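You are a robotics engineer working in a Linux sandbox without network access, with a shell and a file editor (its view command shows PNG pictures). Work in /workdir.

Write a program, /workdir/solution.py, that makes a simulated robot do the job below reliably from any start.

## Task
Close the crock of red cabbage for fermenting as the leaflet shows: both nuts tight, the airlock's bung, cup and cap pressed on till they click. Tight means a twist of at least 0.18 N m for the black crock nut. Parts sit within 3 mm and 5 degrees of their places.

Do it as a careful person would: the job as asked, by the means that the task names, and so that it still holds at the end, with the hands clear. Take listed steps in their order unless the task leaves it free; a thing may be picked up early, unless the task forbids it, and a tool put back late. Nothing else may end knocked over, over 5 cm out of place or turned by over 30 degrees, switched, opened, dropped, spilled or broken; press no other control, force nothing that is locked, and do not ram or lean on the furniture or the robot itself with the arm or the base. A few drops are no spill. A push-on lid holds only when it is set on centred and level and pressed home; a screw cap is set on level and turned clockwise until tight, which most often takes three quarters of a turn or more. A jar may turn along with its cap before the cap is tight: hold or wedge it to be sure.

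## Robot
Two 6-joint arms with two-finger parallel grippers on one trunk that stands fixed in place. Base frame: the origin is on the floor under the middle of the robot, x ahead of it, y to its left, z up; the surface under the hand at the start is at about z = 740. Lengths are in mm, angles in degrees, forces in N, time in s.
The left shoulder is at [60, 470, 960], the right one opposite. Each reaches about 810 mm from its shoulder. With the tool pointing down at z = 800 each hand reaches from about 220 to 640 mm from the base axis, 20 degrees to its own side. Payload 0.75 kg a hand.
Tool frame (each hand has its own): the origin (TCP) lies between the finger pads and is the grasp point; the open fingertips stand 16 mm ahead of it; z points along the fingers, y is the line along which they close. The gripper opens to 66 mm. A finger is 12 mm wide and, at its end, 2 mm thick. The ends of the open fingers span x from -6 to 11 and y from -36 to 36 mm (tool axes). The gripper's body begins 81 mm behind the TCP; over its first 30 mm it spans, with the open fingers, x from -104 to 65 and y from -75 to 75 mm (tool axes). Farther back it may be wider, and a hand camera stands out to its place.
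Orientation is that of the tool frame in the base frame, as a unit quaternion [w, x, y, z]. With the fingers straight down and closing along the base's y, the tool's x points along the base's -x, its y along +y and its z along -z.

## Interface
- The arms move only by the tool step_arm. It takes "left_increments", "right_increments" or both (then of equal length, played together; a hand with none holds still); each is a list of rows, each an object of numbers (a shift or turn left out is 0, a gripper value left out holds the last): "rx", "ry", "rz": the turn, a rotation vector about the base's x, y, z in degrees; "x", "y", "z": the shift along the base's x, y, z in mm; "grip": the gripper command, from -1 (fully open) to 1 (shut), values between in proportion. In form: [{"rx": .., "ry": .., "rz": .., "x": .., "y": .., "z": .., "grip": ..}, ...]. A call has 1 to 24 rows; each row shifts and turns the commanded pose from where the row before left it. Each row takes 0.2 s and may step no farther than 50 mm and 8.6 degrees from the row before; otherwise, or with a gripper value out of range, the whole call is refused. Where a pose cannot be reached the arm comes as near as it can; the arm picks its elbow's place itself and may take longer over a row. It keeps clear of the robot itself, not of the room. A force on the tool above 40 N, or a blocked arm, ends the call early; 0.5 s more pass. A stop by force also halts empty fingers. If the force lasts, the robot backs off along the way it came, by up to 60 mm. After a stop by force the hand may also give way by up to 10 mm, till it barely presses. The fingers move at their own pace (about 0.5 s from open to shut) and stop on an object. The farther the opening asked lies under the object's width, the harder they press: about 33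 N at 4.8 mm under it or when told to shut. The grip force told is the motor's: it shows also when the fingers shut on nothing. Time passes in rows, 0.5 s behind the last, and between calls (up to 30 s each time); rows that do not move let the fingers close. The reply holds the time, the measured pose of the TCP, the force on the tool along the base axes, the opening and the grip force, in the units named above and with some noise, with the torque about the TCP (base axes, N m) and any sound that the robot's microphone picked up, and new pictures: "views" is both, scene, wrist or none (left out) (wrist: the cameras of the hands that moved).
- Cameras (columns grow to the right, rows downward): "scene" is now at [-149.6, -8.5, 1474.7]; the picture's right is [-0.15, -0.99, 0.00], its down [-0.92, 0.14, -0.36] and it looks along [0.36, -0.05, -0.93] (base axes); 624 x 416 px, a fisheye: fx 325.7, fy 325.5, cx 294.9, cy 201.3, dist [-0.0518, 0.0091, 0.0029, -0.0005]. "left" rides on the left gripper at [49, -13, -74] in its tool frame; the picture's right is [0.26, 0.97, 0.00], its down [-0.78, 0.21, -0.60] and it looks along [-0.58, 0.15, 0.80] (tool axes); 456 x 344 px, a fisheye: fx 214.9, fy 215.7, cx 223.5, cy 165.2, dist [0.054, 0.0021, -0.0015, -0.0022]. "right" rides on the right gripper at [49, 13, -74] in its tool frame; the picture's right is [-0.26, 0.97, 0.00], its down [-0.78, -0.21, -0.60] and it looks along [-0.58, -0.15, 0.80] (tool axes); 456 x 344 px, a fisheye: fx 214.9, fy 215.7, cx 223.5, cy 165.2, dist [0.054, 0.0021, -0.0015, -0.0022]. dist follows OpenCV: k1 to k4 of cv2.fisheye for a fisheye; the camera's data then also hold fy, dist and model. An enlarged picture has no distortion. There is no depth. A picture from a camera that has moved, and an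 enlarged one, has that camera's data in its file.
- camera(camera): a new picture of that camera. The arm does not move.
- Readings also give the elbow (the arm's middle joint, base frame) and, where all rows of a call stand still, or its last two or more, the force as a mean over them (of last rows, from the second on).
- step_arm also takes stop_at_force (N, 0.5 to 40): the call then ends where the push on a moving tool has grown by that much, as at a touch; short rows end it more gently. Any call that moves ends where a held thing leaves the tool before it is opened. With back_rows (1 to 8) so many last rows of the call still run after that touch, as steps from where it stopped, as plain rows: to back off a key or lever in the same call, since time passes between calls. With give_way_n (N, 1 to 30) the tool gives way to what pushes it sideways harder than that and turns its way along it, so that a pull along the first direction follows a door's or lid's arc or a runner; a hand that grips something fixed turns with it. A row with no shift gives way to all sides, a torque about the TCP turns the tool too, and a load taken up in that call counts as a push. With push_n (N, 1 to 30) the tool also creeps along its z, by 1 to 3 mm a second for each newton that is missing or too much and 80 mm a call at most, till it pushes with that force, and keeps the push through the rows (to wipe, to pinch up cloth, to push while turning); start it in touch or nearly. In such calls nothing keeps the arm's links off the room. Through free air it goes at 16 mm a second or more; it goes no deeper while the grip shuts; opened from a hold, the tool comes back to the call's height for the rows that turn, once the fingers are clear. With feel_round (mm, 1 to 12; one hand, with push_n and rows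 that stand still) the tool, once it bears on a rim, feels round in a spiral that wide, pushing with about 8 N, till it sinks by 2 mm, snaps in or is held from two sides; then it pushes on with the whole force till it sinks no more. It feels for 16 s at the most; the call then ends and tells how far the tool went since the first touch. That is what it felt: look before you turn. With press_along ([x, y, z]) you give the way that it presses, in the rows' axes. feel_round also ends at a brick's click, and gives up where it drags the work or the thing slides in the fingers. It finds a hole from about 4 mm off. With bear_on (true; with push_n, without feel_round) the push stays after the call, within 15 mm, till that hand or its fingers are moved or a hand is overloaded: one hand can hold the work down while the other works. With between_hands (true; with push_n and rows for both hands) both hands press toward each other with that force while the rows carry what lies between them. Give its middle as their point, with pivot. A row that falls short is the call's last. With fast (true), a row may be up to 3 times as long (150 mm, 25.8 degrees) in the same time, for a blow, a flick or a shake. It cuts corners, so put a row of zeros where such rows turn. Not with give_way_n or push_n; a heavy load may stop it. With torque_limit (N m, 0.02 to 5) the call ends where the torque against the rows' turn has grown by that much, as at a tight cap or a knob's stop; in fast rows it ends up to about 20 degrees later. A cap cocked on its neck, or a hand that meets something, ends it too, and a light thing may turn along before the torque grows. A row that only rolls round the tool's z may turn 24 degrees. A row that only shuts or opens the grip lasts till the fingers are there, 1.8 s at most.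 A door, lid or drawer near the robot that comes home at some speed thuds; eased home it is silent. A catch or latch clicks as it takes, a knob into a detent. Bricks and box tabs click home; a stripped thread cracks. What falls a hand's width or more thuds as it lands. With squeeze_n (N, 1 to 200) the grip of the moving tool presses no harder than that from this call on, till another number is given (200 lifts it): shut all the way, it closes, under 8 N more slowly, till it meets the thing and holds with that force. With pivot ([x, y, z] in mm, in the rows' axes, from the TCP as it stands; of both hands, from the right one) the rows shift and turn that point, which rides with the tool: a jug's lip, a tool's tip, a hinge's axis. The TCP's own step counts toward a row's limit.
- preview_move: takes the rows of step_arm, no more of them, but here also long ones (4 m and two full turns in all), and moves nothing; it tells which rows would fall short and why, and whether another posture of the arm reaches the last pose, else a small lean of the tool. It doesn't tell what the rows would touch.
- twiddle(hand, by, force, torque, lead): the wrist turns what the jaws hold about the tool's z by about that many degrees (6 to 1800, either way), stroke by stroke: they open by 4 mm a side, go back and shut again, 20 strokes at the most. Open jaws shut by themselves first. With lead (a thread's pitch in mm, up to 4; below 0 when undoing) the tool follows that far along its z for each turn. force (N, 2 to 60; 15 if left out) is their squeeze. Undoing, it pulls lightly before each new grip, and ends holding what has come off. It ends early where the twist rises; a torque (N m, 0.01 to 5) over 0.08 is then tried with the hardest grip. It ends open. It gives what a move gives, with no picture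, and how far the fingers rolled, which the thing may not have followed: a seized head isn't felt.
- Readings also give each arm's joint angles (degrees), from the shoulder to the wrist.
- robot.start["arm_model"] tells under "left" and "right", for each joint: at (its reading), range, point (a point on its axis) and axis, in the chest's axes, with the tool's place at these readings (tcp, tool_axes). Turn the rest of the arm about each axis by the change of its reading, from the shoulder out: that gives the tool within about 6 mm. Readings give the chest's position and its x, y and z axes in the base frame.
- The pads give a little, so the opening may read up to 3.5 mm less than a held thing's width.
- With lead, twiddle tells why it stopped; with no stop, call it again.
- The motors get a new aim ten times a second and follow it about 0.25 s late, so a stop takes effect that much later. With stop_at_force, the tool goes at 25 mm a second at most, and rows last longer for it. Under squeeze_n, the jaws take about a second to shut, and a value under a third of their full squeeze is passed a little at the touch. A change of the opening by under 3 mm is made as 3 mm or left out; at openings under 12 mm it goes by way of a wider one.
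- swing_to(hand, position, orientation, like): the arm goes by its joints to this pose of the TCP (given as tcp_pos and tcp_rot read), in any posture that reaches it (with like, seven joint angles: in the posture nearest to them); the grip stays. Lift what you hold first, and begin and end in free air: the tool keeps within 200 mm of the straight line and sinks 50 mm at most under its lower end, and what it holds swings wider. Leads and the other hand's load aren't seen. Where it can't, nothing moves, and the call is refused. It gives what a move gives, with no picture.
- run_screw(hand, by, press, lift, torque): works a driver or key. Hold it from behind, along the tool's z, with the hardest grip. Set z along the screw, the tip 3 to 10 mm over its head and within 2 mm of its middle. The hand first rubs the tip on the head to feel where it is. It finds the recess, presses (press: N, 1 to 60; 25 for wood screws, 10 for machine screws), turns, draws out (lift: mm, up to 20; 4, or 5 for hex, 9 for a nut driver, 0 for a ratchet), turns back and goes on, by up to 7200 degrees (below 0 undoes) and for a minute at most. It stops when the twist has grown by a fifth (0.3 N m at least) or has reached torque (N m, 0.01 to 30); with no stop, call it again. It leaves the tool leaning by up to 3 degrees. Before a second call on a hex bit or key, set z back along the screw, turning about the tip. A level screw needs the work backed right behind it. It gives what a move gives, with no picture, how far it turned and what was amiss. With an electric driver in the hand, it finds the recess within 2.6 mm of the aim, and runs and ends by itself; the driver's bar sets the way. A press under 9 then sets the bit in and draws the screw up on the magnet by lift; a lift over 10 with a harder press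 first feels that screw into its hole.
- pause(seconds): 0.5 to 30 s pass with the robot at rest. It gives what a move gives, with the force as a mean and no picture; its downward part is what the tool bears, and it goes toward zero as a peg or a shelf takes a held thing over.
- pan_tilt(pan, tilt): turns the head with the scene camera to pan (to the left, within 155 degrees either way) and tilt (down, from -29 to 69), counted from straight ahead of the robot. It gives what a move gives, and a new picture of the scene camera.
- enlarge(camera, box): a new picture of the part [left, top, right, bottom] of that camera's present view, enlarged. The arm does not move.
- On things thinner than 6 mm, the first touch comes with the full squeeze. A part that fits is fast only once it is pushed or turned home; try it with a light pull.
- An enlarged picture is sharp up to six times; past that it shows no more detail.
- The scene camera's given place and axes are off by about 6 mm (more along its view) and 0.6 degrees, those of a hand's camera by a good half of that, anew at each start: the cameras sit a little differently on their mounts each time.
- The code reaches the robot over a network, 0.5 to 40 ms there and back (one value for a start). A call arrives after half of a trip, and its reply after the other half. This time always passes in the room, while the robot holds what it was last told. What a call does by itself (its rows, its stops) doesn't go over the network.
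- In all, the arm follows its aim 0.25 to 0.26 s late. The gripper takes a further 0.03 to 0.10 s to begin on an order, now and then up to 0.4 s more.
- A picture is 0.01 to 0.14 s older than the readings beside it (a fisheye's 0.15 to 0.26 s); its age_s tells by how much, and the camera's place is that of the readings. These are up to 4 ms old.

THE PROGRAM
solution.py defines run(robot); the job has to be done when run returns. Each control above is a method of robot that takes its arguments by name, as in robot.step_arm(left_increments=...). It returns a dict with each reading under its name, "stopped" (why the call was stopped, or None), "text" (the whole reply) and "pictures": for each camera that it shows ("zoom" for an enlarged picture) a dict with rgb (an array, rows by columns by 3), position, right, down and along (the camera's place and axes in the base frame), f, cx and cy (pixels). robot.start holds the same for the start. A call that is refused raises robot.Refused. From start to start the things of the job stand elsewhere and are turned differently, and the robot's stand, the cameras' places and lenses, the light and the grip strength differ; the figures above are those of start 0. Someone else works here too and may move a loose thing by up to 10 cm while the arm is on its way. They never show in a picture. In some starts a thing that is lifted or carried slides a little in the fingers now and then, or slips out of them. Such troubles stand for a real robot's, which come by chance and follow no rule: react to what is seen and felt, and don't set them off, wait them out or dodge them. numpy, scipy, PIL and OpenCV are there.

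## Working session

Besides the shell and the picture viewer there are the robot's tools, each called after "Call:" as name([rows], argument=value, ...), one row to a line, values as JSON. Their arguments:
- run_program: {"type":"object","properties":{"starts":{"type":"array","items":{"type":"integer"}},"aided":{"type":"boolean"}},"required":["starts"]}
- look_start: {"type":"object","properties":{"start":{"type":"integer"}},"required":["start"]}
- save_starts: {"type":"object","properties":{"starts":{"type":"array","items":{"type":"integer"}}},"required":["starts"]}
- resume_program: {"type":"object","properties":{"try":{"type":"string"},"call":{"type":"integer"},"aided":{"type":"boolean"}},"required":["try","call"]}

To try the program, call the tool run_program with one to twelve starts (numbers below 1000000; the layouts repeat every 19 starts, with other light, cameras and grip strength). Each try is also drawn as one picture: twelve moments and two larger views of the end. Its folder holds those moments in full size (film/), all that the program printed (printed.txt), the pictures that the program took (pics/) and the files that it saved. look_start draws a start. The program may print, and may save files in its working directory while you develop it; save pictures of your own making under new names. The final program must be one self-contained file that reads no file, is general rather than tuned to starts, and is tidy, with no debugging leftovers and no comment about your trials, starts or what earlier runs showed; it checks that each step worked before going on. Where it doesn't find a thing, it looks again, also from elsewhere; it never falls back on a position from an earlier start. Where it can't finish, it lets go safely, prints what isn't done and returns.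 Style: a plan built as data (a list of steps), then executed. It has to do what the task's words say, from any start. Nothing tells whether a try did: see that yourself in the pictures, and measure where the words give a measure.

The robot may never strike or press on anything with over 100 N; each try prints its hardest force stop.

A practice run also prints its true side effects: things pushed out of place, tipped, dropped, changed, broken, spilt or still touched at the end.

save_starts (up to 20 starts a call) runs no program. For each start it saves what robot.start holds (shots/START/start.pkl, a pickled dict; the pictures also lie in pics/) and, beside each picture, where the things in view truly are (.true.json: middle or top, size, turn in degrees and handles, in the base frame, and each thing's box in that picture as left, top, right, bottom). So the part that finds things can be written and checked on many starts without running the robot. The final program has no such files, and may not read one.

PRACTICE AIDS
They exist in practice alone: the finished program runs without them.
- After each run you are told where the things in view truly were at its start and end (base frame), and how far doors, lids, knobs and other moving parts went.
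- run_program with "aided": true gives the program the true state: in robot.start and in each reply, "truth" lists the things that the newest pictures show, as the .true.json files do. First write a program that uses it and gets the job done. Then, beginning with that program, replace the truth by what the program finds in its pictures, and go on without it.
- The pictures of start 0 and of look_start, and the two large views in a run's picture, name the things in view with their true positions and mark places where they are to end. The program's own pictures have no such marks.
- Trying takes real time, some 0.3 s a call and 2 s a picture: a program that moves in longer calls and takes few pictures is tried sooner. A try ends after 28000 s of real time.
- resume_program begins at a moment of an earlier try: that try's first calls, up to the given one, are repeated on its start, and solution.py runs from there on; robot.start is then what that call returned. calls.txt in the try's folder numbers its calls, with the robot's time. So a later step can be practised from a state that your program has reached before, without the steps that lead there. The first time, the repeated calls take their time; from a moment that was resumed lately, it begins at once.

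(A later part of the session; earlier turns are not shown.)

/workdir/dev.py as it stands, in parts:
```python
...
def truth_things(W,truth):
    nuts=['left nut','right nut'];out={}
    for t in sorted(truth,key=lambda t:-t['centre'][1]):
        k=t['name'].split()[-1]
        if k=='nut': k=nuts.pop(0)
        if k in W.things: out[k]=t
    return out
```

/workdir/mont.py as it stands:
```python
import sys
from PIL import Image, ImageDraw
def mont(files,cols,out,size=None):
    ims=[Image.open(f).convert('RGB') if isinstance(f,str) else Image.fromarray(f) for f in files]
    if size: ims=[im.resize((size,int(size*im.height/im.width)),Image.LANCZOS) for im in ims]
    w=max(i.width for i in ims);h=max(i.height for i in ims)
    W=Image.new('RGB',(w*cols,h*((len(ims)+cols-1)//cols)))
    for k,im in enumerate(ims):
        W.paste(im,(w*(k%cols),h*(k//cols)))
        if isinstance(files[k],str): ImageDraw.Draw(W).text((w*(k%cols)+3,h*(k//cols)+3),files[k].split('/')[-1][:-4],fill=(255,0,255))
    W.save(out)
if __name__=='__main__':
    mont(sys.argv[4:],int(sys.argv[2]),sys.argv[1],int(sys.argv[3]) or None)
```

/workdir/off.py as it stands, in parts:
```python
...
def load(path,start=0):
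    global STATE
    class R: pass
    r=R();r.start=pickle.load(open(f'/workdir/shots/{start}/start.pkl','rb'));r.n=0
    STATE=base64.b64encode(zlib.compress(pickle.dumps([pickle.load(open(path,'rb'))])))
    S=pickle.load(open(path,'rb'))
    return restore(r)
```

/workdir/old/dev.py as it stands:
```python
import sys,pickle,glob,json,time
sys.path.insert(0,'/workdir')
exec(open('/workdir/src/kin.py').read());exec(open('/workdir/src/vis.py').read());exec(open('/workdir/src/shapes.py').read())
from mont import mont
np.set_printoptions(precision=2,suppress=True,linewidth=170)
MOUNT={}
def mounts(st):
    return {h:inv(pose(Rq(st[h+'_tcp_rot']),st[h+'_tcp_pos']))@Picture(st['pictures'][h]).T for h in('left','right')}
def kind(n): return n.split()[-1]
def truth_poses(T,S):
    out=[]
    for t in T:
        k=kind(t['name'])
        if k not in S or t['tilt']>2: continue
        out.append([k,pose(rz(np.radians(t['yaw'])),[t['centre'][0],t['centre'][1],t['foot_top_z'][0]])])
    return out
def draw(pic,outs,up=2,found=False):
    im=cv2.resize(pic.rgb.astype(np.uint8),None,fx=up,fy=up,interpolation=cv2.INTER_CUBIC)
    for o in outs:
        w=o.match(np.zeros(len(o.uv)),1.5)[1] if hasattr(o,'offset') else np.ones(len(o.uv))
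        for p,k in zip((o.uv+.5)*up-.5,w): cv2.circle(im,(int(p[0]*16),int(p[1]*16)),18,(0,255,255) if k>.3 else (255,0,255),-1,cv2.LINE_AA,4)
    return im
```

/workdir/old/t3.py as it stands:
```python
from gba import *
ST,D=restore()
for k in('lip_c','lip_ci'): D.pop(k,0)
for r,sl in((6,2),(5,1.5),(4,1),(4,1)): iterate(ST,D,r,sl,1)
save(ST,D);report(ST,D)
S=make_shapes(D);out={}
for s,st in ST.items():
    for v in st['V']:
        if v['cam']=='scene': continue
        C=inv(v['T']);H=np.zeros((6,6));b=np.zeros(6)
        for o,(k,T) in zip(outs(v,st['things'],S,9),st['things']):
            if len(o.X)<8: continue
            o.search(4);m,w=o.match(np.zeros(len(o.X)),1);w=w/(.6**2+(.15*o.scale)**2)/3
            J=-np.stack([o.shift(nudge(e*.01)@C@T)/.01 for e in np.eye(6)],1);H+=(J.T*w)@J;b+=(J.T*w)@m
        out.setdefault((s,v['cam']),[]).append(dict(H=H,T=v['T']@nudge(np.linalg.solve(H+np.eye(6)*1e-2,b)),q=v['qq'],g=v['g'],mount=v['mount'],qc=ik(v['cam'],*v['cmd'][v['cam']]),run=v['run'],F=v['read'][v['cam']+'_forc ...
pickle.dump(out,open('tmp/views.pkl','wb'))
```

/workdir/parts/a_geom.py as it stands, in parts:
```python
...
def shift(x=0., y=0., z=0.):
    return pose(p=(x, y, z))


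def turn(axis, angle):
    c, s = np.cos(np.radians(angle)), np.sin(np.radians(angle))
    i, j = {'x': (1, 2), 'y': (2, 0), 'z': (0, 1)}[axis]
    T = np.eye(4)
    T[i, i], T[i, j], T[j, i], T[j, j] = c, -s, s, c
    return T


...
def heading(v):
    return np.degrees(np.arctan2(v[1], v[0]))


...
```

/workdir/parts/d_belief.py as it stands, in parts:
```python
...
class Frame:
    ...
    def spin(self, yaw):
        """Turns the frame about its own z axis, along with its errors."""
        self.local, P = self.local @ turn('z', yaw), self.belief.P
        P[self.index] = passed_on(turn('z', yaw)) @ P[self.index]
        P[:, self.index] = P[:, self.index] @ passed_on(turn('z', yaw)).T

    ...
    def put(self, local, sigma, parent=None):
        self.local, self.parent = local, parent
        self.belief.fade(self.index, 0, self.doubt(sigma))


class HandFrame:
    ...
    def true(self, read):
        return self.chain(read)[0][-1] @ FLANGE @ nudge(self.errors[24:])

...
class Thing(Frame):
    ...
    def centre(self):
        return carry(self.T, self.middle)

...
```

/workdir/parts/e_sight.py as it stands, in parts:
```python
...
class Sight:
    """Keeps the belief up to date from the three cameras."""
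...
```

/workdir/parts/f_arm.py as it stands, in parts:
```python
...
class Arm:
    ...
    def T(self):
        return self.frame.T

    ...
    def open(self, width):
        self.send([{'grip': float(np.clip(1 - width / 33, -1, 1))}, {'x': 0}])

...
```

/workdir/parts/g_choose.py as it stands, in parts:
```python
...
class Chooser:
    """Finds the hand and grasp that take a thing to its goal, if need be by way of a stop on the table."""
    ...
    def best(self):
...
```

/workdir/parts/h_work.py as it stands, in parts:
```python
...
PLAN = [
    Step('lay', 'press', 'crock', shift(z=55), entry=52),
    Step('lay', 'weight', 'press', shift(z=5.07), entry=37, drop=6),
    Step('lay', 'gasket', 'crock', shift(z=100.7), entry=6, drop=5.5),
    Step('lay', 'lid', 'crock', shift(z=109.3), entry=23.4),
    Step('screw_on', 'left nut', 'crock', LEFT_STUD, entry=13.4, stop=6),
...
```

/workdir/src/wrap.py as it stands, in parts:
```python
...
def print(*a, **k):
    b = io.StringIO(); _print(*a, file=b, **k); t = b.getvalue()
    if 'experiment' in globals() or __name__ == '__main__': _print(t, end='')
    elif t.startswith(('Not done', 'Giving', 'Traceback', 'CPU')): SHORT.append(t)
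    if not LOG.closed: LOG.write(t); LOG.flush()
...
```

```bash
cd /workdir && cat parts/h_work.py parts/z_run.py; cat src/wrap.py; cat t3.py; cat t2.py; cat off.py; cat build.py; cat steps.py
```

```text
# ---------------------------------------------------------------- The job

# The thing goes onto another, to a seat in that one's frame. The heights count from the seat: at `entry` it begins
# to go in; it is let go at `drop`, or else lowered till it bears, which is at `stop` before it is turned or pressed.
Step = namedtuple('Step', 'action thing onto seat entry drop stop', defaults=(0, 0, 0))
LEFT_STUD, RIGHT_STUD = shift(STUD, 0, 119.3), shift(-STUD, 0, 119.3)
PLAN = [
    Step('lay', 'press', 'crock', shift(z=55), entry=52),
    Step('lay', 'weight', 'press', shift(z=5.07), entry=37, drop=6),
    Step('lay', 'gasket', 'crock', shift(z=100.7), entry=6, drop=5.5),
    Step('lay', 'lid', 'crock', shift(z=109.3), entry=23.4),
    Step('screw_on', 'left nut', 'crock', LEFT_STUD, entry=13.4, stop=6),
    Step('screw_on', 'right nut', 'crock', RIGHT_STUD, entry=13.4, stop=6),
    Step('tighten', 'right nut', 'crock', RIGHT_STUD),
    Step('tighten', 'left nut', 'crock', LEFT_STUD),
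    Step('tighten', 'right nut', 'crock', RIGHT_STUD),
    Step('press_home', 'bung', 'lid', shift(z=15.4), entry=13.1, stop=8),
    Step('press_home', 'cup', 'bung', shift(z=8), entry=16, stop=6),
    Step('lay', 'float', 'cup', shift(z=28), entry=34, drop=13),
    Step('press_home', 'cap', 'cup', shift(z=52), entry=10, stop=3),
]


class Job:
    def __init__(self, robot):
        self.robot, self.sight = robot, Sight(robot)
        self.things = self.sight.things
        self.arms = {side: Arm(self.sight, side) for side in SIDES}
        self.seat = self.origin = self.winder = None

    def parts(self, step):
        return self.things[step.thing], self.things[step.onto]

    # Finding things

    def begin(self):
        """Finds everything, and learns how the arms and cameras lie from their readings."""
        self.park()
        self.sight.cameras['scene'].local = camera_pose(self.sight.ask('pan_tilt', pan=0, tilt=48)['pictures']['scene'])
        self.survey()
        for arm in self.arms.values():
            for width in (24, OPEN):
                arm.open(width)
                self.sight.see_fingers(arm.side)
            self.calibrate(arm)

    def calibrate(self, arm):
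        crock, sign = self.things['crock'], SIDES[arm.side]
        for back, aside, height, azimuth, lean in ((150, 150, 1010, -40, 15), (130, 60, 960, -75, 25),
                                                   (170, 40, 930, -10, 10), (60, 130, 940, -40, -10)):
            T = shift(crock.T[0, 3] - back, crock.T[1, 3] + sign * aside, height) @ pointing(sign * azimuth, lean)
            arm.travel(arm.within_reach(T), 20)
            pic = self.sight.picture(arm.side, carry(self.sight.cameras[arm.side].T, circle(8) + [0, 0, 0.9]), 0)
            for thing in sorted(self.sight.known(self.things['leaflet']), key=lambda thing: -thing.radius):
                self.sight.observe(pic, arm.side, thing)
        arm.park()

    def park(self):
        if self.winder:
            self.winder.arm.rise(50)
        self.winder = None
        for arm in self.arms.values():
            arm.park()

    def survey(self):
        """With the arms out of the way, checks where everything is, and looks for what isn't there."""
        self.park()
        sight = self.sight
        pic, colours = sight.overview()
        for thing in self.things.values():
            if thing.parent is None and not (thing.known and (
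                    sight.observe(pic, 'scene', thing, ON_TABLE, True) > GOOD_FIT
                    or sight.look('scene', thing, ON_TABLE, True) > GOOD_FIT)):
                sight.find(thing, pic, colours)
        crock = self.things['crock']
        if crock.known and crock.T[1, 0] < 0:
            crock.spin(180)

    # Taking things up and putting them down

    def fetch(self, step):
        """Gives the arm that holds the thing in a way fit for the step."""
        thing, onto = self.parts(step)
        for _ in range(4):
            self.survey()
            if not (thing.known and onto.root.known):
                raise Trouble('the %s is not found' % (onto.root if thing.known else thing).name)
            for arm in self.arms.values():
                if arm.held is thing:
                    return arm
            goal = shift(z=step.drop) @ onto.T @ step.seat
            way = Chooser(self.sight, thing, goal, step.entry - step.drop + 12).best()
            arm = self.arms[way.side]
            self.pick(arm, thing, way.grasp)
            if way.goal is goal:
                return arm
            self.set_down(arm, way.goal)
        raise Trouble('no hold on the %s fits' % thing.name)

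    def pick(self, arm, thing, grasp):
        grip, sight = thing.kind.grip, self.sight
        arm.open(opening(grip))
        arm.travel(arm.within_reach(shift(z=55) @ thing.T @ grasp))
        sight.expect(arm.side, thing)
        arm.move(arm.within_reach(shift(z=50) @ thing.T @ grasp), 5)
        arm.sink(shift(z=24) @ thing.T @ grasp)
        sight.expect(arm.side, thing)
        arm.line_up(thing.T @ grasp, 1.5)
        arm.lower(thing.T @ grasp, 6)
        sight.expect(arm.side, thing)
        arm.line_up(thing.T @ grasp, 0.8)
        arm.shut()
        print('gripped', thing.name, arm.width, arm.reply[arm.side + '_grip_force']) #DEV
        if not arm.grips(thing):
            raise Trouble('the %s is not between the fingers' % thing.name)
        if self.clicked():
            raise Trouble('the %s has clicked home in the grip' % thing.name)
        self.origin = thing.T
        arm.hold(thing)
        thing.loosen(IN_HAND)
        arm.rise(45)
        if not arm.squashes:
            sight.look(arm.side, thing, IN_HAND)

    def let_go(self, arm, onto=None):
        """Opens the hand and draws it up. Tells whether the thing is seen to stay."""
        thing = arm.held
        arm.release()
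        thing.attach(onto)
        thing.loosen((1, 1, 5, 1, 1, 1))
        if onto:
            onto.root.loosen((1.5, 1.5, 0, 0, 0, 1))
        seen = []
        for height in (25, 40):
            arm.rise(height)
            seen.append(self.sight.look(arm.side, thing, IN_HAND))
        print('laid', thing.name, difference(np.eye(4), thing.local), seen) #DEV
        return max(seen) > GOOD_FIT

    def set_down(self, arm, goal):
        T = goal @ inv(arm.held.local)
        arm.travel(arm.within_reach(shift(z=30) @ T))
        arm.lower(shift(z=-8) @ T, 5)
        arm.relax()
        self.let_go(arm)

    # Setting a thing onto another

    def best_turn(self, arm, step):
        """Of the turns about its axis that leave the thing the same on its seat, the handiest."""
        thing, onto = self.parts(step)
        turns = np.array([turn('z', yaw) for yaw in range(0, 360, thing.kind.period or 10)])
        poses = shift(z=step.drop) @ onto.T @ step.seat @ turns @ inv(thing.local)
        costs = posture_costs(arm.side, poses, step.entry - step.drop + 12)
        roomy = room_costs(poses, costs, Hand(arm.width + 4), cloud_of(self.sight.known(thing)))
        return turns[(roomy if np.isfinite(roomy.min()) else costs).argmin()]

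    def over(self, step, height):
        """The hand's pose that holds the thing so high over its seat."""
        thing, onto = self.parts(step)
        return onto.T @ shift(z=height) @ self.seat @ inv(thing.local)

    def check(self, arm, step):
        """Looks again where the held thing and the one that takes it are."""
        thing, onto = self.parts(step)
        if not arm.grips(thing):
            raise Trouble('the %s has slipped out of the fingers' % thing.name)
        sight, seen = self.sight, 0
        pic = sight.picture('scene', cloud_of([thing, onto.root]))
        if not arm.squashes:
            unsure = sight.look(arm.side, thing, IN_HAND) < GOOD_FIT
            sight.observe(pic, 'scene', thing, IN_HAND if unsure else None)
        for target, doubt, whole in [(onto.root, ON_TABLE, True)] + [(onto, IN_HAND, False)] * (onto is not onto.root):
            near = sight.look(arm.side, target, doubt, whole)
            seen = max(seen, near, sight.observe(pic, 'scene', target, doubt if near < GOOD_FIT else None, whole))
        print('offset', difference(onto.T @ self.seat, thing.T)) #DEV
        sight.insist(onto, seen)

    def sits(self, step, height, tilt=5):
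        """Whether the thing is centred and level over its seat, and no more than so high."""
        thing, onto = self.parts(step)
        T = inv(onto.T @ step.seat) @ thing.T
        return norm(T[:2, 3]) < 3.5 and T[2, 3] < height + 3 and angle(T[:3, 2], (0, 0, 1)) < tilt

    def insert(self, step, tilt=5):
        """Fetches the thing and lowers it into its place. Gives the arm, which still holds it."""
        arm = self.fetch(step)
        self.seat = step.seat @ self.best_turn(arm, step)
        arm.travel(arm.within_reach(self.over(step, step.entry + 40)))
        for tries in range(5):
            self.check(arm, step)
            if arm.aside(self.over(step, 0)) > 4:
                arm.move(arm.within_reach(self.over(step, step.entry + 40)), 4)
            arm.sink(self.over(step, step.entry + 18))
            self.check(arm, step)
            arm.line_up(self.over(step, 0), 1.5)
            arm.lower(self.over(step, step.entry + 7))
            self.check(arm, step)
            if arm.askew(self.over(step, 0)) < tilt / 2 + tries / 2:
                arm.line_up(self.over(step, 0), 0.5)
                if arm.lower(self.over(step, step.drop or -6), 2.5):
                    arm.relax()
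                self.check(arm, step)
                if self.clicked() or self.sits(step, step.drop + step.stop, tilt):
                    return arm
            arm.move(arm.within_reach(self.over(step, step.entry + 40)), 4)
        raise Trouble('the %s does not go into its place' % step.thing)

    def leave(self, arm, step, height=0):
        """Lets go, and sees that the thing sits. What can't be made out there is looked for all over the table."""
        thing, onto = self.parts(step)
        if not self.let_go(arm, onto):
            self.park()
            left_at = thing.local
            if not (self.sight.look('scene', thing, IN_HAND) > GOOD_FIT or self.sight.find(thing, *self.sight.overview())):
                thing.put(shift(z=-step.drop) @ left_at, IN_HAND, onto)
                thing.known = True
        if not self.sits(step, height):
            thing.attach(None)
            raise Trouble('the %s does not sit in its place' % thing.name)

    # The actions of the plan

    def lay(self, step):
        thing, onto = self.parts(step)
        self.leave(self.insert(step), step)
        level = shift(*thing.local[:2, 3]) @ step.seat @ turn('z', heading(thing.local[:2, 0]))
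        thing.put(level, (0.7, 0.7, 0.3, 0.3, 0.3, 0.5), onto)

    def screw_on(self, step):
        thing, onto = self.parts(step)
        if thing.parent is not onto:
            self.leave(self.insert(step), step, step.stop)
        self.wind(step).run_down()

    def tighten(self, step):
        self.wind(step).tighten()

    def wind(self, step):
        """Gives a winder whose hand is ready at the step's nut."""
        if not (self.winder and self.winder.nut.name == step.thing):
            self.survey()
            self.winder = Winder(self.sight, self.arms.values(), self.things[step.thing], step.seat)
            print('winder', self.winder.arm.side, self.winder.lean, self.winder.half) #DEV
            self.winder.approach()
        return self.winder

    def clicked(self):
        return [sound for sound in self.sight.sounds if sound in ('snap', 'click', 'pop')][-1:] in (['snap'], ['click'])

    def press_home(self, step):
        thing, onto = self.parts(step)
        if not self.clicked():
            arm = self.insert(step, 3.5)
            arm.press(self.over(step, 0), self.clicked)
            if self.let_go(arm, onto) and self.clicked() and thing.name != 'cup' and not self.sits(step, 0, 2.5):
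                self.tamp(arm, thing)
        if not self.clicked():
            thing.attach(None)
            raise Trouble('the %s has not clicked' % step.thing)
        thing.put(step.seat, (0.3, 0.3, 0.3, 0.8, 0.8, 0.1), onto)

    def tamp(self, arm, thing):
        """Levels a thing that has clicked home askew, with the fingertips on its high side."""
        high = -unit((thing.T[:3, 2] - thing.parent.T[:3, 2])[:2])
        top = carry(thing.T, 2 * thing.middle) + np.r_[11 * high, 0]
        T = pose(arm.T[:3, :3], top) @ shift(-3, 0, -16)
        arm.open(0)
        arm.move(shift(z=25) @ T)
        arm.sink(shift(z=10) @ T)
        arm.line_up(T, 1)
        arm.lower(shift(z=-8) @ T)
        arm.press(T, lambda: True)
        arm.rise(40)

    # Carrying out the plan

    def carry_out(self, step):
        self.sight.sounds.clear()
        self.persist(lambda: getattr(self, step.action)(step))

    def persist(self, action):
        for tries in range(7):
            self.sight.enough = max(0.2, GOOD_FIT - 0.07 * tries)
            try:
                if tries:
                    self.recover(afresh=tries % 2 == 0)
                return action()
            except Trouble as trouble:
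                print('Trouble:', trouble)
        raise Trouble('too many tries')

    def recover(self, afresh):
        """Draws the hands back. To begin afresh, it puts what they still hold back where it came from."""
        self.winder = None
        for arm in self.arms.values():
            thing = arm.held
            if not thing or self.clicked() or not arm.grips(thing):
                arm.release()
                if thing:
                    thing.attach(None)
                    thing.known = self.clicked()
            if not arm.parked:
                arm.rise(50)
            if arm.held and afresh:
                self.set_down(arm, self.origin)

    def withdraw(self):
        self.recover(afresh=True)
        self.park()


def run(robot):
    job, to_do = Job(robot), list(PLAN)
    try:
        job.persist(job.begin)
        while to_do:
            job.carry_out(to_do[0])
            to_do.pop(0)
    except Trouble as trouble:
        print('Giving up:', trouble)
    try:
        job.persist(job.withdraw)
    except Trouble:
        print('Not done: take the hands clear')
    for step in to_do:
        print('Not done:', step.action.replace('_', ' '), 'the', step.thing)


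# ======================= development only
import pickle, base64, zlib, time, traceback
np.set_printoptions(precision=2, suppress=True, linewidth=200)
import builtins, io
_print, LOG, SHORT = builtins.print, open('dev.txt', 'w'), []
def print(*a, **k):
    b = io.StringIO(); _print(*a, file=b, **k); t = b.getvalue()
    if 'experiment' in globals() or __name__ == '__main__': _print(t, end='')
    elif t.startswith(('Not done', 'Giving', 'Traceback', 'CPU')): SHORT.append(t)
    if not LOG.closed: LOG.write(t); LOG.flush()
class Spy:
    def __init__(s, robot):
        s.r, s.start, s.Refused, s.n, s.truth, s.log, s.where, s.busy = robot, robot.start, robot.Refused, CALL0, {}, [], {}, ''
    def __getattr__(s, name):
        if name.startswith('__'): raise AttributeError(name)
        def call(**k):
            if name != 'enlarge': flush()
            r = getattr(s.r, name)(**k); s.n += 1
            for t in r.get('truth') or []: s.truth[(t['name'], t['centre'][1] > 1e9)] = (s.n, t)
            if r.get('truth'): s.last_truth = r['truth']
            for t in r.get('truth') or []:
                nm = t['name'].split()[-1]
                if nm != 'nut' and 'yaw' in t:
                    o = s.where.get(nm)
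                    if o and nm != getattr(s, 'busy', '') and norm(np.subtract(o[1], t['centre'])) > 3.5: print('   MOVED %s %s -> %s between %d and %d' % (nm, o[1], t['centre'], o[0], s.n))
                    s.where[nm] = (s.n, t['centre'])
            s.log.append((s.n, name, k, {a: b for a, b in r.items() if a != 'pictures'}))
            if name not in ('enlarge', 'camera', 'pan_tilt'):
                extra = [l for l in r['text'].split('\n') if not any(l.startswith(p) for p in ('t:', 'left_', 'right_', 'chest', 'head pan', 'truth', 'left joints allow', 'right joints allow')) and 'stops so far' not in l]
                if any(e.strip() for e in extra): print('   [%d %s] %s' % (s.n, name, ' | '.join(extra)[:400]))
            return r
        return call
_observe, _picture = Sight.observe, Sight.picture
SHOWN = {'pic': None}
FITS = []
def plain(o):
    if isinstance(o, (Lathe, Block, Placed, Picture)): return {'__c': type(o).__name__, **{k: plain(v.astype(np.uint8) if k == 'rgb' else {} if k == 'slopes' else v) for k, v in o.__dict__.items() if k not in ('shown', 'pixels')}}
    return type(o)(map(plain, o)) if type(o) in (list, tuple) else o
def unplain(o):
    if isinstance(o, dict) and '__c' in o:
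        x = object.__new__(globals()[o['__c']]); x.__dict__.update({k: v.astype(np.float32) if k == 'rgb' else unplain(v) for k, v in o.items()})
        if o['__c'] == 'Picture': x.pixels = np.dstack([x.rgb, speckle_of(x.rgb)])
        return x
    return type(o)(map(unplain, o)) if type(o) in (list, tuple) else o
def dumps_fit(args): return pickle.dumps(plain(args))
def flush():
    for S in OPENED:
        if S['tag']:
            cv2.imwrite('v%04d_%s.jpg' % (S['n'], S['cam']), S['im'][..., ::-1], [1, 88])
            if VERBOSE: print('   v%04d %s %s' % (S['n'], S['cam'], ' '.join(S['tag'])))
    OPENED.clear()
OPENED = []
def picture(self, camera, X, margin=6):
    pic = _picture(self, camera, X, margin)
    if pic is not None: pic.shown = dict(n=self.robot.n, cam=camera, tag=[], im=pic.rgb.astype(np.uint8)); OPENED.append(pic.shown)
    return pic
def observe(self, pic, camera, thing, *a):
    where = thing.seen_from(self.cameras[camera])[0]
    snap = dict(things={t.name: (t.T, getattr(t.parent, 'name', None)) for t in self.known(*[]) + [thing]}, hands={k: (h.read, h.errors, h.load) for k, h in self.hands.items()}, cam=self.cameras[camera].T, widths=dict(self.widths))
    ok = _observe(self, pic, camera, thing, *a)
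    if pic is not None and hasattr(pic, 'shown'):
        SHOWN = pic.shown
        fit = self.last_fit
        FITS.append(dict(n=SHOWN['n'], cam=camera, name=thing.name, a=a, q=fit.quality, S=self.last_S, f=pic.f, c=pic.c, snap=snap))
        if not SHOWN['tag']: cv2.imwrite('p%04d.jpg' % SHOWN['n'], pic.rgb[..., ::-1].astype(np.uint8), [1, 95, cv2.IMWRITE_JPEG_SAMPLING_FACTOR, cv2.IMWRITE_JPEG_SAMPLING_FACTOR_444])
        SHOWN['tag'].append('%s:%.2f' % (thing.name[:3], fit.quality) + ('(%.1f,%.1f)' % (norm(fit.nudge[:3]), norm(fit.nudge[3:])) if fit.quality > GOOD_FIT else ''))
        if fit.outline is not None:
            at = where @ nudge(fit.nudge); w = fit.outline.match(at, 1.5)[1]
            for p, k in zip(pic.pixel(carry(at, fit.outline.X)), w):
                cv2.circle(SHOWN['im'], (int(p[0] * 16), int(p[1] * 16)), 14, (0, 255, 255) if k > .3 else (255, 0, 255), -1, cv2.LINE_AA, 4)
    return ok
Sight.observe, Sight.picture = observe, picture
def versus(job, *names):
    out = []
    for t in getattr(job.robot, 'last_truth', []):
        k = t['name'].split()[-1]
        ths = [th for th in job.sight.known() if th.name.split()[-1] == k and (not names or th.name in names)]
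        if k == 'leaflet': continue
        if not ths:
            if not names: out.append(k + ' UNKNOWN')
            continue
        th = min(ths, key=lambda th: norm(th.centre - t['centre']))
        if names and k == 'nut' and norm(th.centre - t['centre']) > 40: continue
        out.append('%s %s t%.0f/%.0f' % (k, (th.centre - t['centre']).round(0).astype(int).tolist(), th.tilt, t['tilt']) + (' @%s %s' % (t['centre'], t['foot_top_z']) if names else ''))
    if out: print('   vs truth:', '; '.join(out))
def traced(cls, name, after=None):
    old = getattr(cls, name)
    def new(self, *a, **k):
        print('>> %d %s %s' % (self.robot.n, name, ' '.join(getattr(x, 'name', None) or getattr(x, 'side', None) or getattr(x, 'thing', '') for x in a if isinstance(x, (Thing, Arm, Step)))))
        if name in SAVE_AT: save(self, a, name); self.robot.where.pop(self.robot.busy, 0); self.robot.busy = a[0].thing
        try: return old(self, *a, **k)
        finally:
            flush()
            if after: after(self, *a)
    setattr(cls, name, new)
def state(job):
    fr = [{k: v for k, v in f.__dict__.items() if k in ('local', 'errors', 'read', 'load', 'known', 'index')} for f in job.sight.belief.frames]
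    F = job.sight.belief.frames
    return dict(n=job.robot.n, P=job.sight.belief.P, fr=fr, par=[F.index(f.parent) if getattr(f, 'parent', None) is not None else None for f in F],
                table=job.sight.table, mounts=job.sight.mounts, widths=job.sight.widths,
                lenses={c: {**{k: v for k, v in l.items() if k != 'rgb'}, 'shape': np.shape(l['rgb'])} for c, l in job.sight.lenses.items()},
                arms={s: dict(aim=a.aim, droop=a.droop, held=a.held and a.held.name) for s, a in job.arms.items()},
                job={k: v for k, v in job.__dict__.items() if k not in ('robot', 'sight', 'things', 'arms', 'winder')})
def save(job, a, name):
    pickle.dump(state(job), open('state_%04d_%s.pkl' % (job.robot.n, name), 'wb'))
def restore(robot):
    SS = pickle.loads(zlib.decompress(base64.b64decode(STATE)))
    if 'left_tcp_pos' not in robot.start: robot.start = {k: v for k, v in robot.pause(seconds=.5).items() if k != 'pictures'}
    S = min(SS, key=lambda S: sum(norm(S['fr'][i]['read'][:3, 3] - robot.start[s + '_tcp_pos']) for i, s in ((0, 'left'), (2, 'right'))))
    robot.n += S['n']
    robot.start = {**robot.start, 'pictures': {c: {**l, 'rgb': np.zeros(l['shape'], np.uint8)} for c, l in S['lenses'].items()}}
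    job = Job(robot); W = job.sight; F = W.belief.frames
    W.belief.P, W.table, W.mounts, W.widths = S['P'], S['table'], S['mounts'], S['widths']
    for f, d, p in zip(F, S['fr'], S['par']):
        f.__dict__.update(d)
        if isinstance(f, HandFrame): f.absorb(0)
        else: f.parent = None if p is None else F[p]
    for s, a in job.arms.items():
        d = S['arms'][s]; a.aim, a.held = d['aim'], d['held'] and job.things[d['held']]; a.droop = d.get('droop', a.droop)
    job.__dict__.update(S['job'])
    return job
SAVE_AT = ('carry_out',)
traced(Job, 'survey', lambda job, *a: VERBOSE and versus(job))
traced(Job, 'pick', lambda job, arm, thing, *a: versus(job, thing.name))
for name in ('check', 'leave'): traced(Job, name, lambda job, arm, step, *a: versus(job, step.thing, step.onto))
for name in ('carry_out', 'set_down', 'recover', 'calibrate', 'tamp'): traced(Job, name)
traced(Job, 'withdraw', lambda job: (job.survey(), save(job, 0, 'end')))
_run = run
def run(robot):
    spy = Spy(robot)
    try: (experiment if 'experiment' in globals() else _run)(spy)
    except Exception: print(traceback.format_exc()[-1200:])
    flush(); pickle.dump(FITS, open('fits.pkl', 'wb')); print('CPU %.0f s' % time.process_time()); LOG.close(); _print(''.join(SHORT)[-500:]); pickle.dump(spy.log, open('log.pkl', 'wb'))
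from dev import *
class Fake: pass
SEATS=[('press',0,55,70),('weight',0,72,55),('gasket',0,103,25),('lid',0,109,40),('left nut',1,119,25),('right nut',-1,119,25),('bung',0,124,30),('cup',0,132,30),('float',0,163,45),('cap',0,186,25)]
def world(s):
    R=Fake();R.start=pickle.load(open(f'shots/{s}/start.pkl','rb'));W=Sight(R)
    TT=truth_things(W,json.load(open(glob.glob(f'shots/{s}/pics/*scene.true.json')[0]))['things'])
    for k,t in TT.items():
        th=W.things[k];th.known=True
        if k=='leaflet': th.put(shift(*t['centre'][:2],740)@turn('z',t['yaw']),[1]*6)
        elif t['tilt']>20: th.put(shift(*t['centre'])@turn('z',t['yaw'])@turn('y',t['tilt'])@shift(*-th.middle),[1]*6)
        else: th.put(shift(*t['centre'][:2],t['foot_top_z'][0])@turn('z',t['yaw']),[1]*6)
    W.table=np.float32([[280,-400],[800,-400],[800,400],[280,400]])
    return W,TT
if __name__=='__main__':
  for s in map(int,sys.argv[1:]):
    W,TT=world(s);out=[];t0=time.time()
    C=W.things['crock'].T
    if C[1,0]<0: C=C@turn('z',180)
    for k,side,z,lift in SEATS:
        th=W.things[k];goal=C@shift(side*STUD,0,z)
        if not th.known: out.append(k+' ?');continue
        o=k[:3]+' '
        for _ in range(3):
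            try: w=Chooser(W,th,goal,lift).best()
            except Trouble: o+='NONE';break
            o+=f"{w.side[0]}{w.cost:.1f}/{np.degrees(np.arcsin(-w.grasp[2,0])):.0f}"
            if w.goal is goal: break
            th.put(w.goal,[1]*6);o+='>'
        out.append(o)
        th.put(goal,[1]*6)
    print(s,round(time.time()-t0),' '.join(out),TT['cup']['tilt'],TT['cup']['yaw'],TT['cup']['centre'])
from dev import *
class Fake:
    def __init__(s,L): s.start=L[0];s.L=L;s.n=0
    def enlarge(s,camera,box):
        s.n+=1
        if box[2]-box[0]>300: return s.L[3]
        lens=s.L[2]['pictures']['scene'];B=np.array(box,float).reshape(2,2);uv=np.array(list(product(*B.T)))
        d=(uv-[lens['cx'],lens['cy']])/lens['f'];r=norm(d,axis=1,keepdims=True);th=r*(1+.0518*r*r);xy=d/r*np.tan(th)
        mid=(xy.min(0)+xy.max(0))/2;half=np.ptp(xy,axis=0).max()/2;f=312/half;c=312-mid*f
        g=(np.stack(np.meshgrid(np.arange(624),np.arange(624)),-1)+.5-c)/f;out=None
        for k in(3,4,5):
            p=Picture(s.L[k]['pictures']['zoom']);u=g*p.f+p.c;im=sample(p.rgb,u)
            out=im if out is None else np.where(p.shows(u)[...,None],im,out)
        return {'pictures':{'zoom':{**s.L[3]['pictures']['zoom'],'rgb':out,'f':f,'cx':c[0],'cy':c[1]}}}
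ims=[]
for f in sorted(glob.glob('runs/010_*/log.pkl')):
    L=pickle.load(open(f,'rb'));R=Fake(L);W=Sight(R);W.cameras['scene'].local=camera_pose(L[2]['pictures']['scene'])
    for h in SIDES: W.hands[h].take_reading(tool_pose(L[1],h))
    TT=truth_things(W,L[2]['truth']);t0=time.time();pic,col=W.overview();out=[]
    for k,th in W.things.items():
        sp=W.spots(pic,col,th);ok=W.find(th,pic,col)
        out.append(f"{k[:3]}:{len(sp)},{sp[0][0] if sp else 0:.1f},"+('NO' if not ok else f"{min(norm(th.centre-t['centre']) for n,t in TT.items() if n[-3:]==k[-3:]):.0f}" if k in TT else '?')+(f"/{th.tilt:.0f}" if th.tilt>2 else ''))
    print(f[-11:-8],R.n,round(time.time()-t0),' '.join(out),TT['cup']['tilt'])
"""offline: job = load('runs/../state.pkl')"""
from dev import *
import base64,zlib
VERBOSE=0;CALL0=0;STATE=None
exec(open('/workdir/src/wrap.py').read())
def load(path,start=0):
    global STATE
    class R: pass
    r=R();r.start=pickle.load(open(f'/workdir/shots/{start}/start.pkl','rb'));r.n=0
    STATE=base64.b64encode(zlib.compress(pickle.dumps([pickle.load(open(path,'rb'))])))
    S=pickle.load(open(path,'rb'))
    return restore(r)
#!/usr/bin/env python3
"""build.py [final] [exp=src/x.py] [state=runs/../state.pkl] [quiet]"""
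import sys,glob,zlib,base64,pickle
A=dict((a.split('=')+[1])[:2] for a in sys.argv[1:])
s=''.join(open(f).read() for f in sorted(glob.glob('/workdir/parts/*.py')))
if 'final' in A: s=''.join(l for l in s.splitlines(True) if '#DEV' not in l)
else:
    raw=pickle.dumps([pickle.load(open(f,'rb')) for f in A['state'].split(',')]) if 'state' in A else None
    s+='\n\nVERBOSE=%r\nCALL0=%d\nSTATE=%r\n'%(int(A.get('v',0)),0,base64.b64encode(zlib.compress(raw)) if raw else None)
    s+=open('/workdir/src/wrap.py').read()
    if 'exp' in A: s+='\n'+open(A['exp']).read()
compile(s,'solution.py','exec');open('/workdir/solution.py','w').write(s);print(len(s.splitlines()),'lines')
"""steps.py RUN : calls per step, troubles"""
import sys,glob,re
for d in sorted(glob.glob('runs/%s_start*'%sys.argv[1]),key=lambda d:int(d.split('start')[1])):
    out=[];last=None;extra=[]
    for l in open(d+'/dev.txt'):
        m=re.match(r'>> (\d+) (carry_out|withdraw) ?(.*)',l)
        if m:
            if last: out.append('%s:%d%s'%(last[1],int(m[1])-last[0],''.join(extra)))
            last=(int(m[1]),''.join(w[:3] for w in m[3].split()));extra=[]
        elif l.startswith('Trouble'):
            t='['+l[9:].strip().replace('the ','')[:42]+']'
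            if extra and extra[-1].startswith(t): extra[-1]+='*'
            else: extra.append(t)
        elif 'MOVED' in l: extra.append('{%s}'%l.split()[1])
        elif ' tamp' in l: extra.append('(tamp)')
        elif 'set_down' in l: extra.append('~')
        elif l.startswith(('Traceback','Not done')): extra.append('!')
    print(d[5:],' '.join(out),''.join(extra))
```

```bash
cd /workdir && cat dev.py; ls runs | tail -60; ls shots; time ./py t3.py 0 1 2 3 4 5 6 7 8 9 10 11 12 13 14 15 16 17 18
```

```text
import sys,pickle,glob,json,time
sys.path.insert(0,'/workdir')
exec(''.join(open(f).read() for f in sorted(glob.glob('/workdir/parts/*.py'))))
from mont import mont
np.set_printoptions(precision=2,suppress=True,linewidth=170)
def draw(pic,fits,up=1):
    im=cv2.resize(pic.rgb.astype(np.uint8),None,fx=up,fy=up,interpolation=cv2.INTER_CUBIC)
    for f,where in fits:
        o=f.outline
        if o is None: continue
        w=o.match(where,1.5)[1]
        for p,k in zip((pic.pixel(carry(where,o.X))+.5)*up-.5,w): cv2.circle(im,(int(p[0]*16),int(p[1]*16)),16,(0,255,255) if k>.3 else (255,0,255),-1,cv2.LINE_AA,4)
    return im
def truth_things(W,truth):
    nuts=['left nut','right nut'];out={}
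    for t in sorted(truth,key=lambda t:-t['centre'][1]):
        k=t['name'].split()[-1]
        if k=='nut': k=nuts.pop(0)
        if k in W.things: out[k]=t
    return out
002_start0
003_start0
004_start0
005_start0
005_start7
006_start0
006_start7
007_start0
007_start7
008_start0
008_start12
008_start7
009_start0
010_start21
010_start22
010_start23
010_start24
010_start27
010_start28
010_start29
010_start32
010_start33
010_start34
011_start3
012_start3
013_start3
014_start3
015_start3
016_start3
017_start3
017_start7
018_start3
018_start7
019_start3
019_start7
020_start3
021_start3
022_start3
023_start3
024_start3
025_start3
026_start3
027_start3
028_start3
029_start3
030_start3
031_start3
032_start3
033_start3
034_start3
035_start0
035_start1
035_start11
035_start4
035_start6
035_start7
035_start8
035_start9
036_start7
0
1
10
11
12
13
14
15
16
17
18
2
3
4
5
6
7
8
9
0 21 pre l3.1/30 wei l3.9/30 gas l6.0/-22 lid r5.2/45 lef l2.0/15 rig r2.3/23 bun l2.9/30 cup r4.1/45 flo r8.8/-38 cap r4.8/45 85 -44.0 [317.0, -104.0, 760.0]
1 19 pre l2.8/30 wei l3.2/23 gas l5.1/15 lid r5.4/45 lef l2.1/15 rig r2.6/23 bun l2.4/30 cup r5.5/45 flo l10.2/-38 cap r5.5/45 85 -102.0 [336.0, -210.0, 760.0]
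2 24 pre l2.1/15 wei l2.3/15 gas l4.2/0 lid NONE lef l1.9/7 rig l2.9/30 bun l5.3/45 cup r8.6/75>l5.1/-45 flo l5.5/23 cap l4.0/38 85 4.0 [431.0, -35.0, 760.0]
3 19 pre l2.1/15 wei l2.2/15 gas l4.0/0 lid r6.4/-45 lef l1.6/0 rig r2.2/23 bun l1.8/15 cup r5.7/-60 flo l5.4/23 cap r4.9/45 85 141.0 [282.0, -151.0, 760.0]
4 37 pre l2.8/30 wei l3.5/23 gas l5.3/15 lid r12.8/23>r9.6/53 lef l2.2/23 rig r3.7/38 bun r3.6/0>l2.5/30 cup l3.5/38 flo NONE cap r4.4/0>l3.1/38 0 -80.0 [415.0, -88.0, 776.0]
5 31 pre l7.7/38 wei r4.6/30 gas l9.1/-38 lid r4.0/30 lef l2.8/30 rig r1.9/15 bun r2.6/30 cup NONE flo r8.8/-38 cap r3.6/-38 96 -120.0 [329.0, -192.0, 764.0]
6 29 pre l2.0/15 wei l2.1/7 gas l4.1/0 lid r5.8/-45 lef l2.2/15 rig r2.5/23 bun l1.8/15 cup l3.6/38 flo r5.8/0>l4.7/15 cap r5.3/45 0 -67.0 [315.0, -145.0, 776.0]
7 21 pre l3.0/30 wei l3.8/30 gas l5.8/15 lid r5.2/45 lef l2.3/15 rig l5.8/45 bun l2.9/30 cup l4.1/38 flo l8.7/-38 cap r4.7/45 0 -90.0 [383.0, -134.0, 776.0]
8 33 pre l2.0/15 wei l2.2/15 gas l4.0/0 lid r11.9/23>r8.8/53 lef l2.0/15 rig l4.3/23 bun l3.6/30 cup l4.6/-52 flo l4.9/15 cap r4.1/0>l2.8/30 96 -175.0 [315.0, -18.0, 764.0]
9 21 pre l1.6/0 wei l1.8/-7 gas l3.9/0 lid l5.9/-45 lef l1.6/0 rig l1.8/7 bun l1.8/15 cup l5.7/-68 flo l4.7/15 cap l3.7/38 85 120.0 [298.0, 217.0, 760.0]
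10 33 pre l2.4/23 wei l2.5/23 gas l4.5/7 lid r6.5/45 lef l2.0/7 rig l4.2/38 bun l2.2/23 cup NONE flo l6.5/23 cap r4.0/0>l2.7/30 102 -138.0 [301.0, -119.0, 761.0]
11 27 pre l5.8/30 wei r4.1/23 gas l7.6/-30 lid r4.5/30 lef l2.7/23 rig r2.1/15 bun r3.0/30 cup r3.8/38 flo r7.8/-38 cap r4.0/-38 0 -76.0 [373.0, -147.0, 776.0]
12 39 pre NONE wei r7.5/30 gas l8.6/0>r6.6/30 lid r6.8/-45 lef l3.3/38 rig r2.5/23 bun r3.7/38 cup r4.6/45 flo NONE cap r4.5/45 0 -85.0 [404.0, -162.0, 776.0]
13 29 pre l1.6/0 wei l1.8/0 gas l4.0/0 lid r8.0/53 lef l1.7/0 rig l2.5/23 bun l1.8/15 cup l2.1/7 flo l4.4/15 cap l3.7/38 0 -91.0 [324.0, 11.0, 776.0]
14 26 pre l1.9/-7 wei l1.8/0 gas l3.8/0 lid l7.2/-45 lef l2.1/-7 rig l2.5/23 bun l1.6/7 cup l2.1/7 flo l5.6/15 cap l2.6/30 4 -152.0 [284.0, -6.0, 775.0]
15 20 pre l2.5/23 wei l2.7/23 gas l4.9/7 lid r5.2/45 lef l2.2/15 rig r2.7/30 bun l2.2/30 cup r4.5/53 flo l6.6/23 cap r5.0/45 85 45.0 [343.0, -166.0, 760.0]
16 27 pre l2.2/15 wei l2.4/15 gas l4.2/0 lid r5.8/-45 lef l1.9/7 rig r2.2/23 bun l3.1/30 cup r4.5/-52 flo r6.8/7>l5.6/23 cap r4.7/45 85 -84.0 [311.0, 98.0, 760.0]
17 34 pre l1.9/7 wei l1.8/7 gas l4.0/0 lid r5.7/45 lef l1.6/0 rig r2.6/30 bun l1.7/15 cup l2.5/23 flo r5.8/23>l4.6/15 cap r5.9/45 0 -70.0 [308.0, -94.0, 776.0]
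18 22 pre l3.4/30 wei l4.2/30 gas l6.2/-22 lid r5.2/45 lef l2.2/15 rig r2.2/23 bun l3.1/30 cup r5.1/-68 flo r8.7/-38 cap r4.6/38 85 -143.0 [318.0, -56.0, 760.0]
real	8m33.757s
user	15m11.166s
sys	0m0.634s
```

```bash
cd /workdir && cat py && cat > t3.py <<'EOF'
from dev import *
class Fake: pass
def world(s):
    R=Fake();R.start=pickle.load(open(f'shots/{s}/start.pkl','rb'));W=Sight(R)
    TT=truth_things(W,json.load(open(glob.glob(f'shots/{s}/pics/*scene.true.json')[0]))['things'])
    for k,t in TT.items():
        th=W.things[k];th.known=True
        if k=='leaflet': th.put(shift(*t['centre'][:2],740)@turn('z',t['yaw']),[1]*6)
        elif t['tilt']>20: th.put(shift(*t['centre'])@turn('z',t['yaw'])@turn('y',t['tilt'])@shift(*-th.middle),[1]*6)
        else: th.put(shift(*t['centre'][:2],t['foot_top_z'][0])@turn('z',t['yaw']),[1]*6)
    W.table=np.float32([[230,-450],[800,-450],[800,450],[230,450]])
    if W.things['crock'].T[1,0]<0: W.things['crock'].spin(180)
    return W,TT
def describe(w): return f"{w.side[0]}{w.cost:.1f}/{np.degrees(np.arcsin(-w.grasp[2,0])):.0f}"
if __name__=='__main__':
  only=[a for a in sys.argv[1:] if not a.isdigit()]
  for s in [int(a) for a in sys.argv[1:] if a.isdigit()]:
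    W,TT=world(s);out=[];t0=time.time()
    for step in PLAN:
        if step.action=='tighten': continue
        k=step.thing;th=W.things[k];onto=W.things[step.onto];goal=shift(z=step.drop)@onto.T@step.seat
        if not th.known: out.append(k+' ?');continue
        if not only or k in only:
            o=k[:3]+' '
            for _ in range(4):
                try: w=Chooser(W,th,goal,step.entry-step.drop+12).best()
                except Trouble: o+='NONE';break
                o+=describe(w)
                if w.goal is goal: break
                th.put(w.goal,[1]*6);o+='>(%d,%d,%d)'%(*th.centre[:2],heading(th.T[:2,0]))
            out.append(o)
        th.put(step.seat,[1]*6,onto)
    print(s,round(time.time()-t0),' '.join(out),flush=True)
EOF
cat > tmp/lay.py <<'EOF'
from t3 import *
for s in range(19):
    W,TT=world(s)
    print(s,' '.join('%s(%d,%d,%d)'%(k[:3],*TT[k]['centre'][:2],TT[k]['yaw']) for k in ('crock','lid','press','gasket','cup','holder','leaflet') if k in TT))
EOF
./py tmp/lay.py; python3 - <<'EOF'
import json,glob
print(json.load(open(glob.glob('/workdir/shots/2/pics/*scene.true.json')[0])))
EOF
```

```text
#!/bin/bash
PYTHONPATH=$PYTHONPATH:/workdir exec python3 "$@"
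0 cro(521,12,-88) lid(566,-229,4) pre(389,269,71) gas(558,252,-90) cup(317,-104,-44) hol(360,-125,-90) lea(748,29,-91)
1 cro(528,43,-96) lid(543,-192,-5) pre(394,275,-85) gas(558,252,-90) cup(336,-210,-102) hol(331,-133,-93)
2 cro(581,195,-94) lid(613,-81,2) pre(419,440,-87) gas(607,418,-95) cup(431,-35,4) hol(410,25,-90)
3 cro(475,70,-90) lid(513,-156,2) pre(298,314,-91) gas(502,302,51) cup(282,-151,141) hol(297,-58,-82) lea(677,80,-90)
4 cro(564,79,-92) lid(593,-152,-3) pre(417,330,-94) gas(573,295,-88) cup(415,-88,-80) hol(415,-88,-80) lea(779,70,-90)
5 cro(532,-47,-88) lid(555,-276,-3) pre(392,229,176) gas(558,202,-90) cup(329,-192,-120) hol(371,-180,-74) lea(729,-30,-90)
6 cro(473,79,-92) lid(497,-151,-7) pre(342,331,-88) gas(519,290,-95) cup(315,-145,-67) hol(315,-145,-67) lea(678,77,-89)
7 cro(525,20,-90) lid(542,-216,1) pre(376,275,-85) gas(547,261,90) cup(383,-134,-90) hol(383,-134,-90) lea(746,16,-92)
8 cro(516,117,-85) lid(550,-108,-1) pre(398,383,-98) gas(558,352,-90) cup(315,-18,-175) hol(360,-21,-73)
9 cro(469,182,82) lid(490,-68,-5) pre(326,436,176) gas(495,413,-93) cup(298,217,120) hol(310,25,-90) lea(687,177,-92)
10 cro(525,70,-90) lid(539,-171,-3) pre(401,327,-90) gas(558,302,-90) cup(301,-119,-138) hol(349,-117,-102) lea(730,71,-92)
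11 cro(529,-25,-95) lid(542,-273,-5) pre(369,197,56) gas(561,204,-92) cup(373,-147,-76) hol(373,-147,-76)
12 cro(575,-30,-90) lid(598,-247,-9) pre(429,231,-47) gas(608,202,-90) cup(404,-162,-85) hol(404,-162,-85)
13 cro(474,141,-93) lid(502,-134,0) pre(344,382,-90) gas(504,355,94) cup(324,11,-91) hol(324,11,-91) lea(685,123,-92)
14 cro(480,145,-90) lid(500,-73,4) pre(292,427,167) gas(483,378,-20) cup(284,-6,-152) hol(316,2,-98) lea(679,170,-90)
15 cro(508,39,103) lid(511,-208,-1) pre(372,269,-85) gas(550,256,-92) cup(343,-166,45) hol(360,-122,-89) lea(729,20,-90)
16 cro(483,53,-91) lid(497,-149,0) pre(346,326,-2) gas(508,302,-90) cup(311,98,-84) hol(310,-75,-90) lea(694,76,-89)
17 cro(477,95,-89) lid(514,-171,5) pre(346,312,-101) gas(521,307,-100) cup(308,-94,-70) hol(308,-94,-70) lea(685,64,-89)
18 cro(522,6,-89) lid(547,-226,2) pre(368,311,119) gas(558,252,-90) cup(318,-56,-143) hol(360,-125,-90) lea(732,17,-88)
{'time_s': 0.0, 'things': [{'name': 'red cabbage crock', 'centre': [581.0, 195.0, 806.0], 'size': [212.0, 156.0, 133.0], 'yaw': -94.0, 'tilt': 0, 'foot_top_z': [740.0, 873.0], 'box': [318, 168, 382, 226]}, {'name': 'cabbage press', 'centre': [419.0, 440.0, 761.0], 'size': [116.0, 116.0, 42.0], 'yaw': -87.0, 'tilt': 0, 'foot_top_z': [740.0, 782.0], 'box': [237, 204, 273, 232]}, {'name': 'crock weight', 'centre': [396.0, 302.0, 752.0], 'size': [54.0, 54.0, 24.0], 'yaw': 23.0, 'tilt': 0, 'foot_top_z': [740.0, 764.0], 'box': [282, 227, 301, 246]}, {'name': 'crock gasket', 'centre': [607.0, 418.0, 744.0], 'size': [154.0, 154.0, 9.0], 'yaw': -95.0, 'tilt': 0, 'foot_top_z': [740.0, 749.0], 'box': [266, 168, 311, 200]}, {'name': 'crock lid', 'centre': [613.0, -81.0, 754.0], 'size': [220.0, 156.0, 28.0], 'yaw': 2.0, 'tilt': 0, 'foot_top_z': [740.0, 768.0], 'box': [403,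 211, 450, 259]}, {'name': 'airlock float', 'centre': [363.0, -59.0, 759.0], 'size': [22.0, 22.0, 38.0], 'yaw': 89.0, 'tilt': 0, 'foot_top_z': [740.0, 778.0], 'box': [400, 281, 411, 294]}, {'name': 'black crock nut', 'centre': [434.0, 134.0, 749.0], 'size': [30.0, 30.0, 18.0], 'yaw': 21.0, 'tilt': 0, 'foot_top_z': [740.0, 758.0], 'box': [344, 241, 355, 251]}, {'name': 'black crock nut', 'centre': [362.0, 173.0, 749.0], 'size': [30.0, 30.0, 18.0], 'yaw': 169.0, 'tilt': 0, 'foot_top_z': [740.0, 758.0], 'box': [322, 256, 334, 266]}, {'name': 'airlock bung', 'centre': [565.0, 43.0, 752.0], 'size': [34.0, 34.0, 24.0], 'yaw': 179.0, 'tilt': 0, 'foot_top_z': [740.0, 764.0], 'box': [385, 219, 396, 231]}, {'name': 'airlock cup', 'centre': [431.0, -35.0, 760.0], 'size': [44.0, 44.0, 62.0], 'yaw': 4.0, 'tilt': 85, 'foot_top_z': [731.0, 788.0], 'box': [394, 257, 416, 277]}, {'name': 'airlock cap', 'centre': [384.0, -130.0, 750.0], 'size': [46.0, 46.0, 21.0], 'yaw': -118.0, 'tilt': 0, 'foot_top_z': [740.0, 761.0], 'box': [420, 281, 439, 300]}, {'name': 'airlock holder', 'centre': [410.0, 25.0, 750.0], 'size': [48.0, 48.0, 21.0], 'yaw': -90.0, 'tilt': 0, 'foot_top_z': [740.0, 761.0], 'box': [370, 254, 392, 278]}]}
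```

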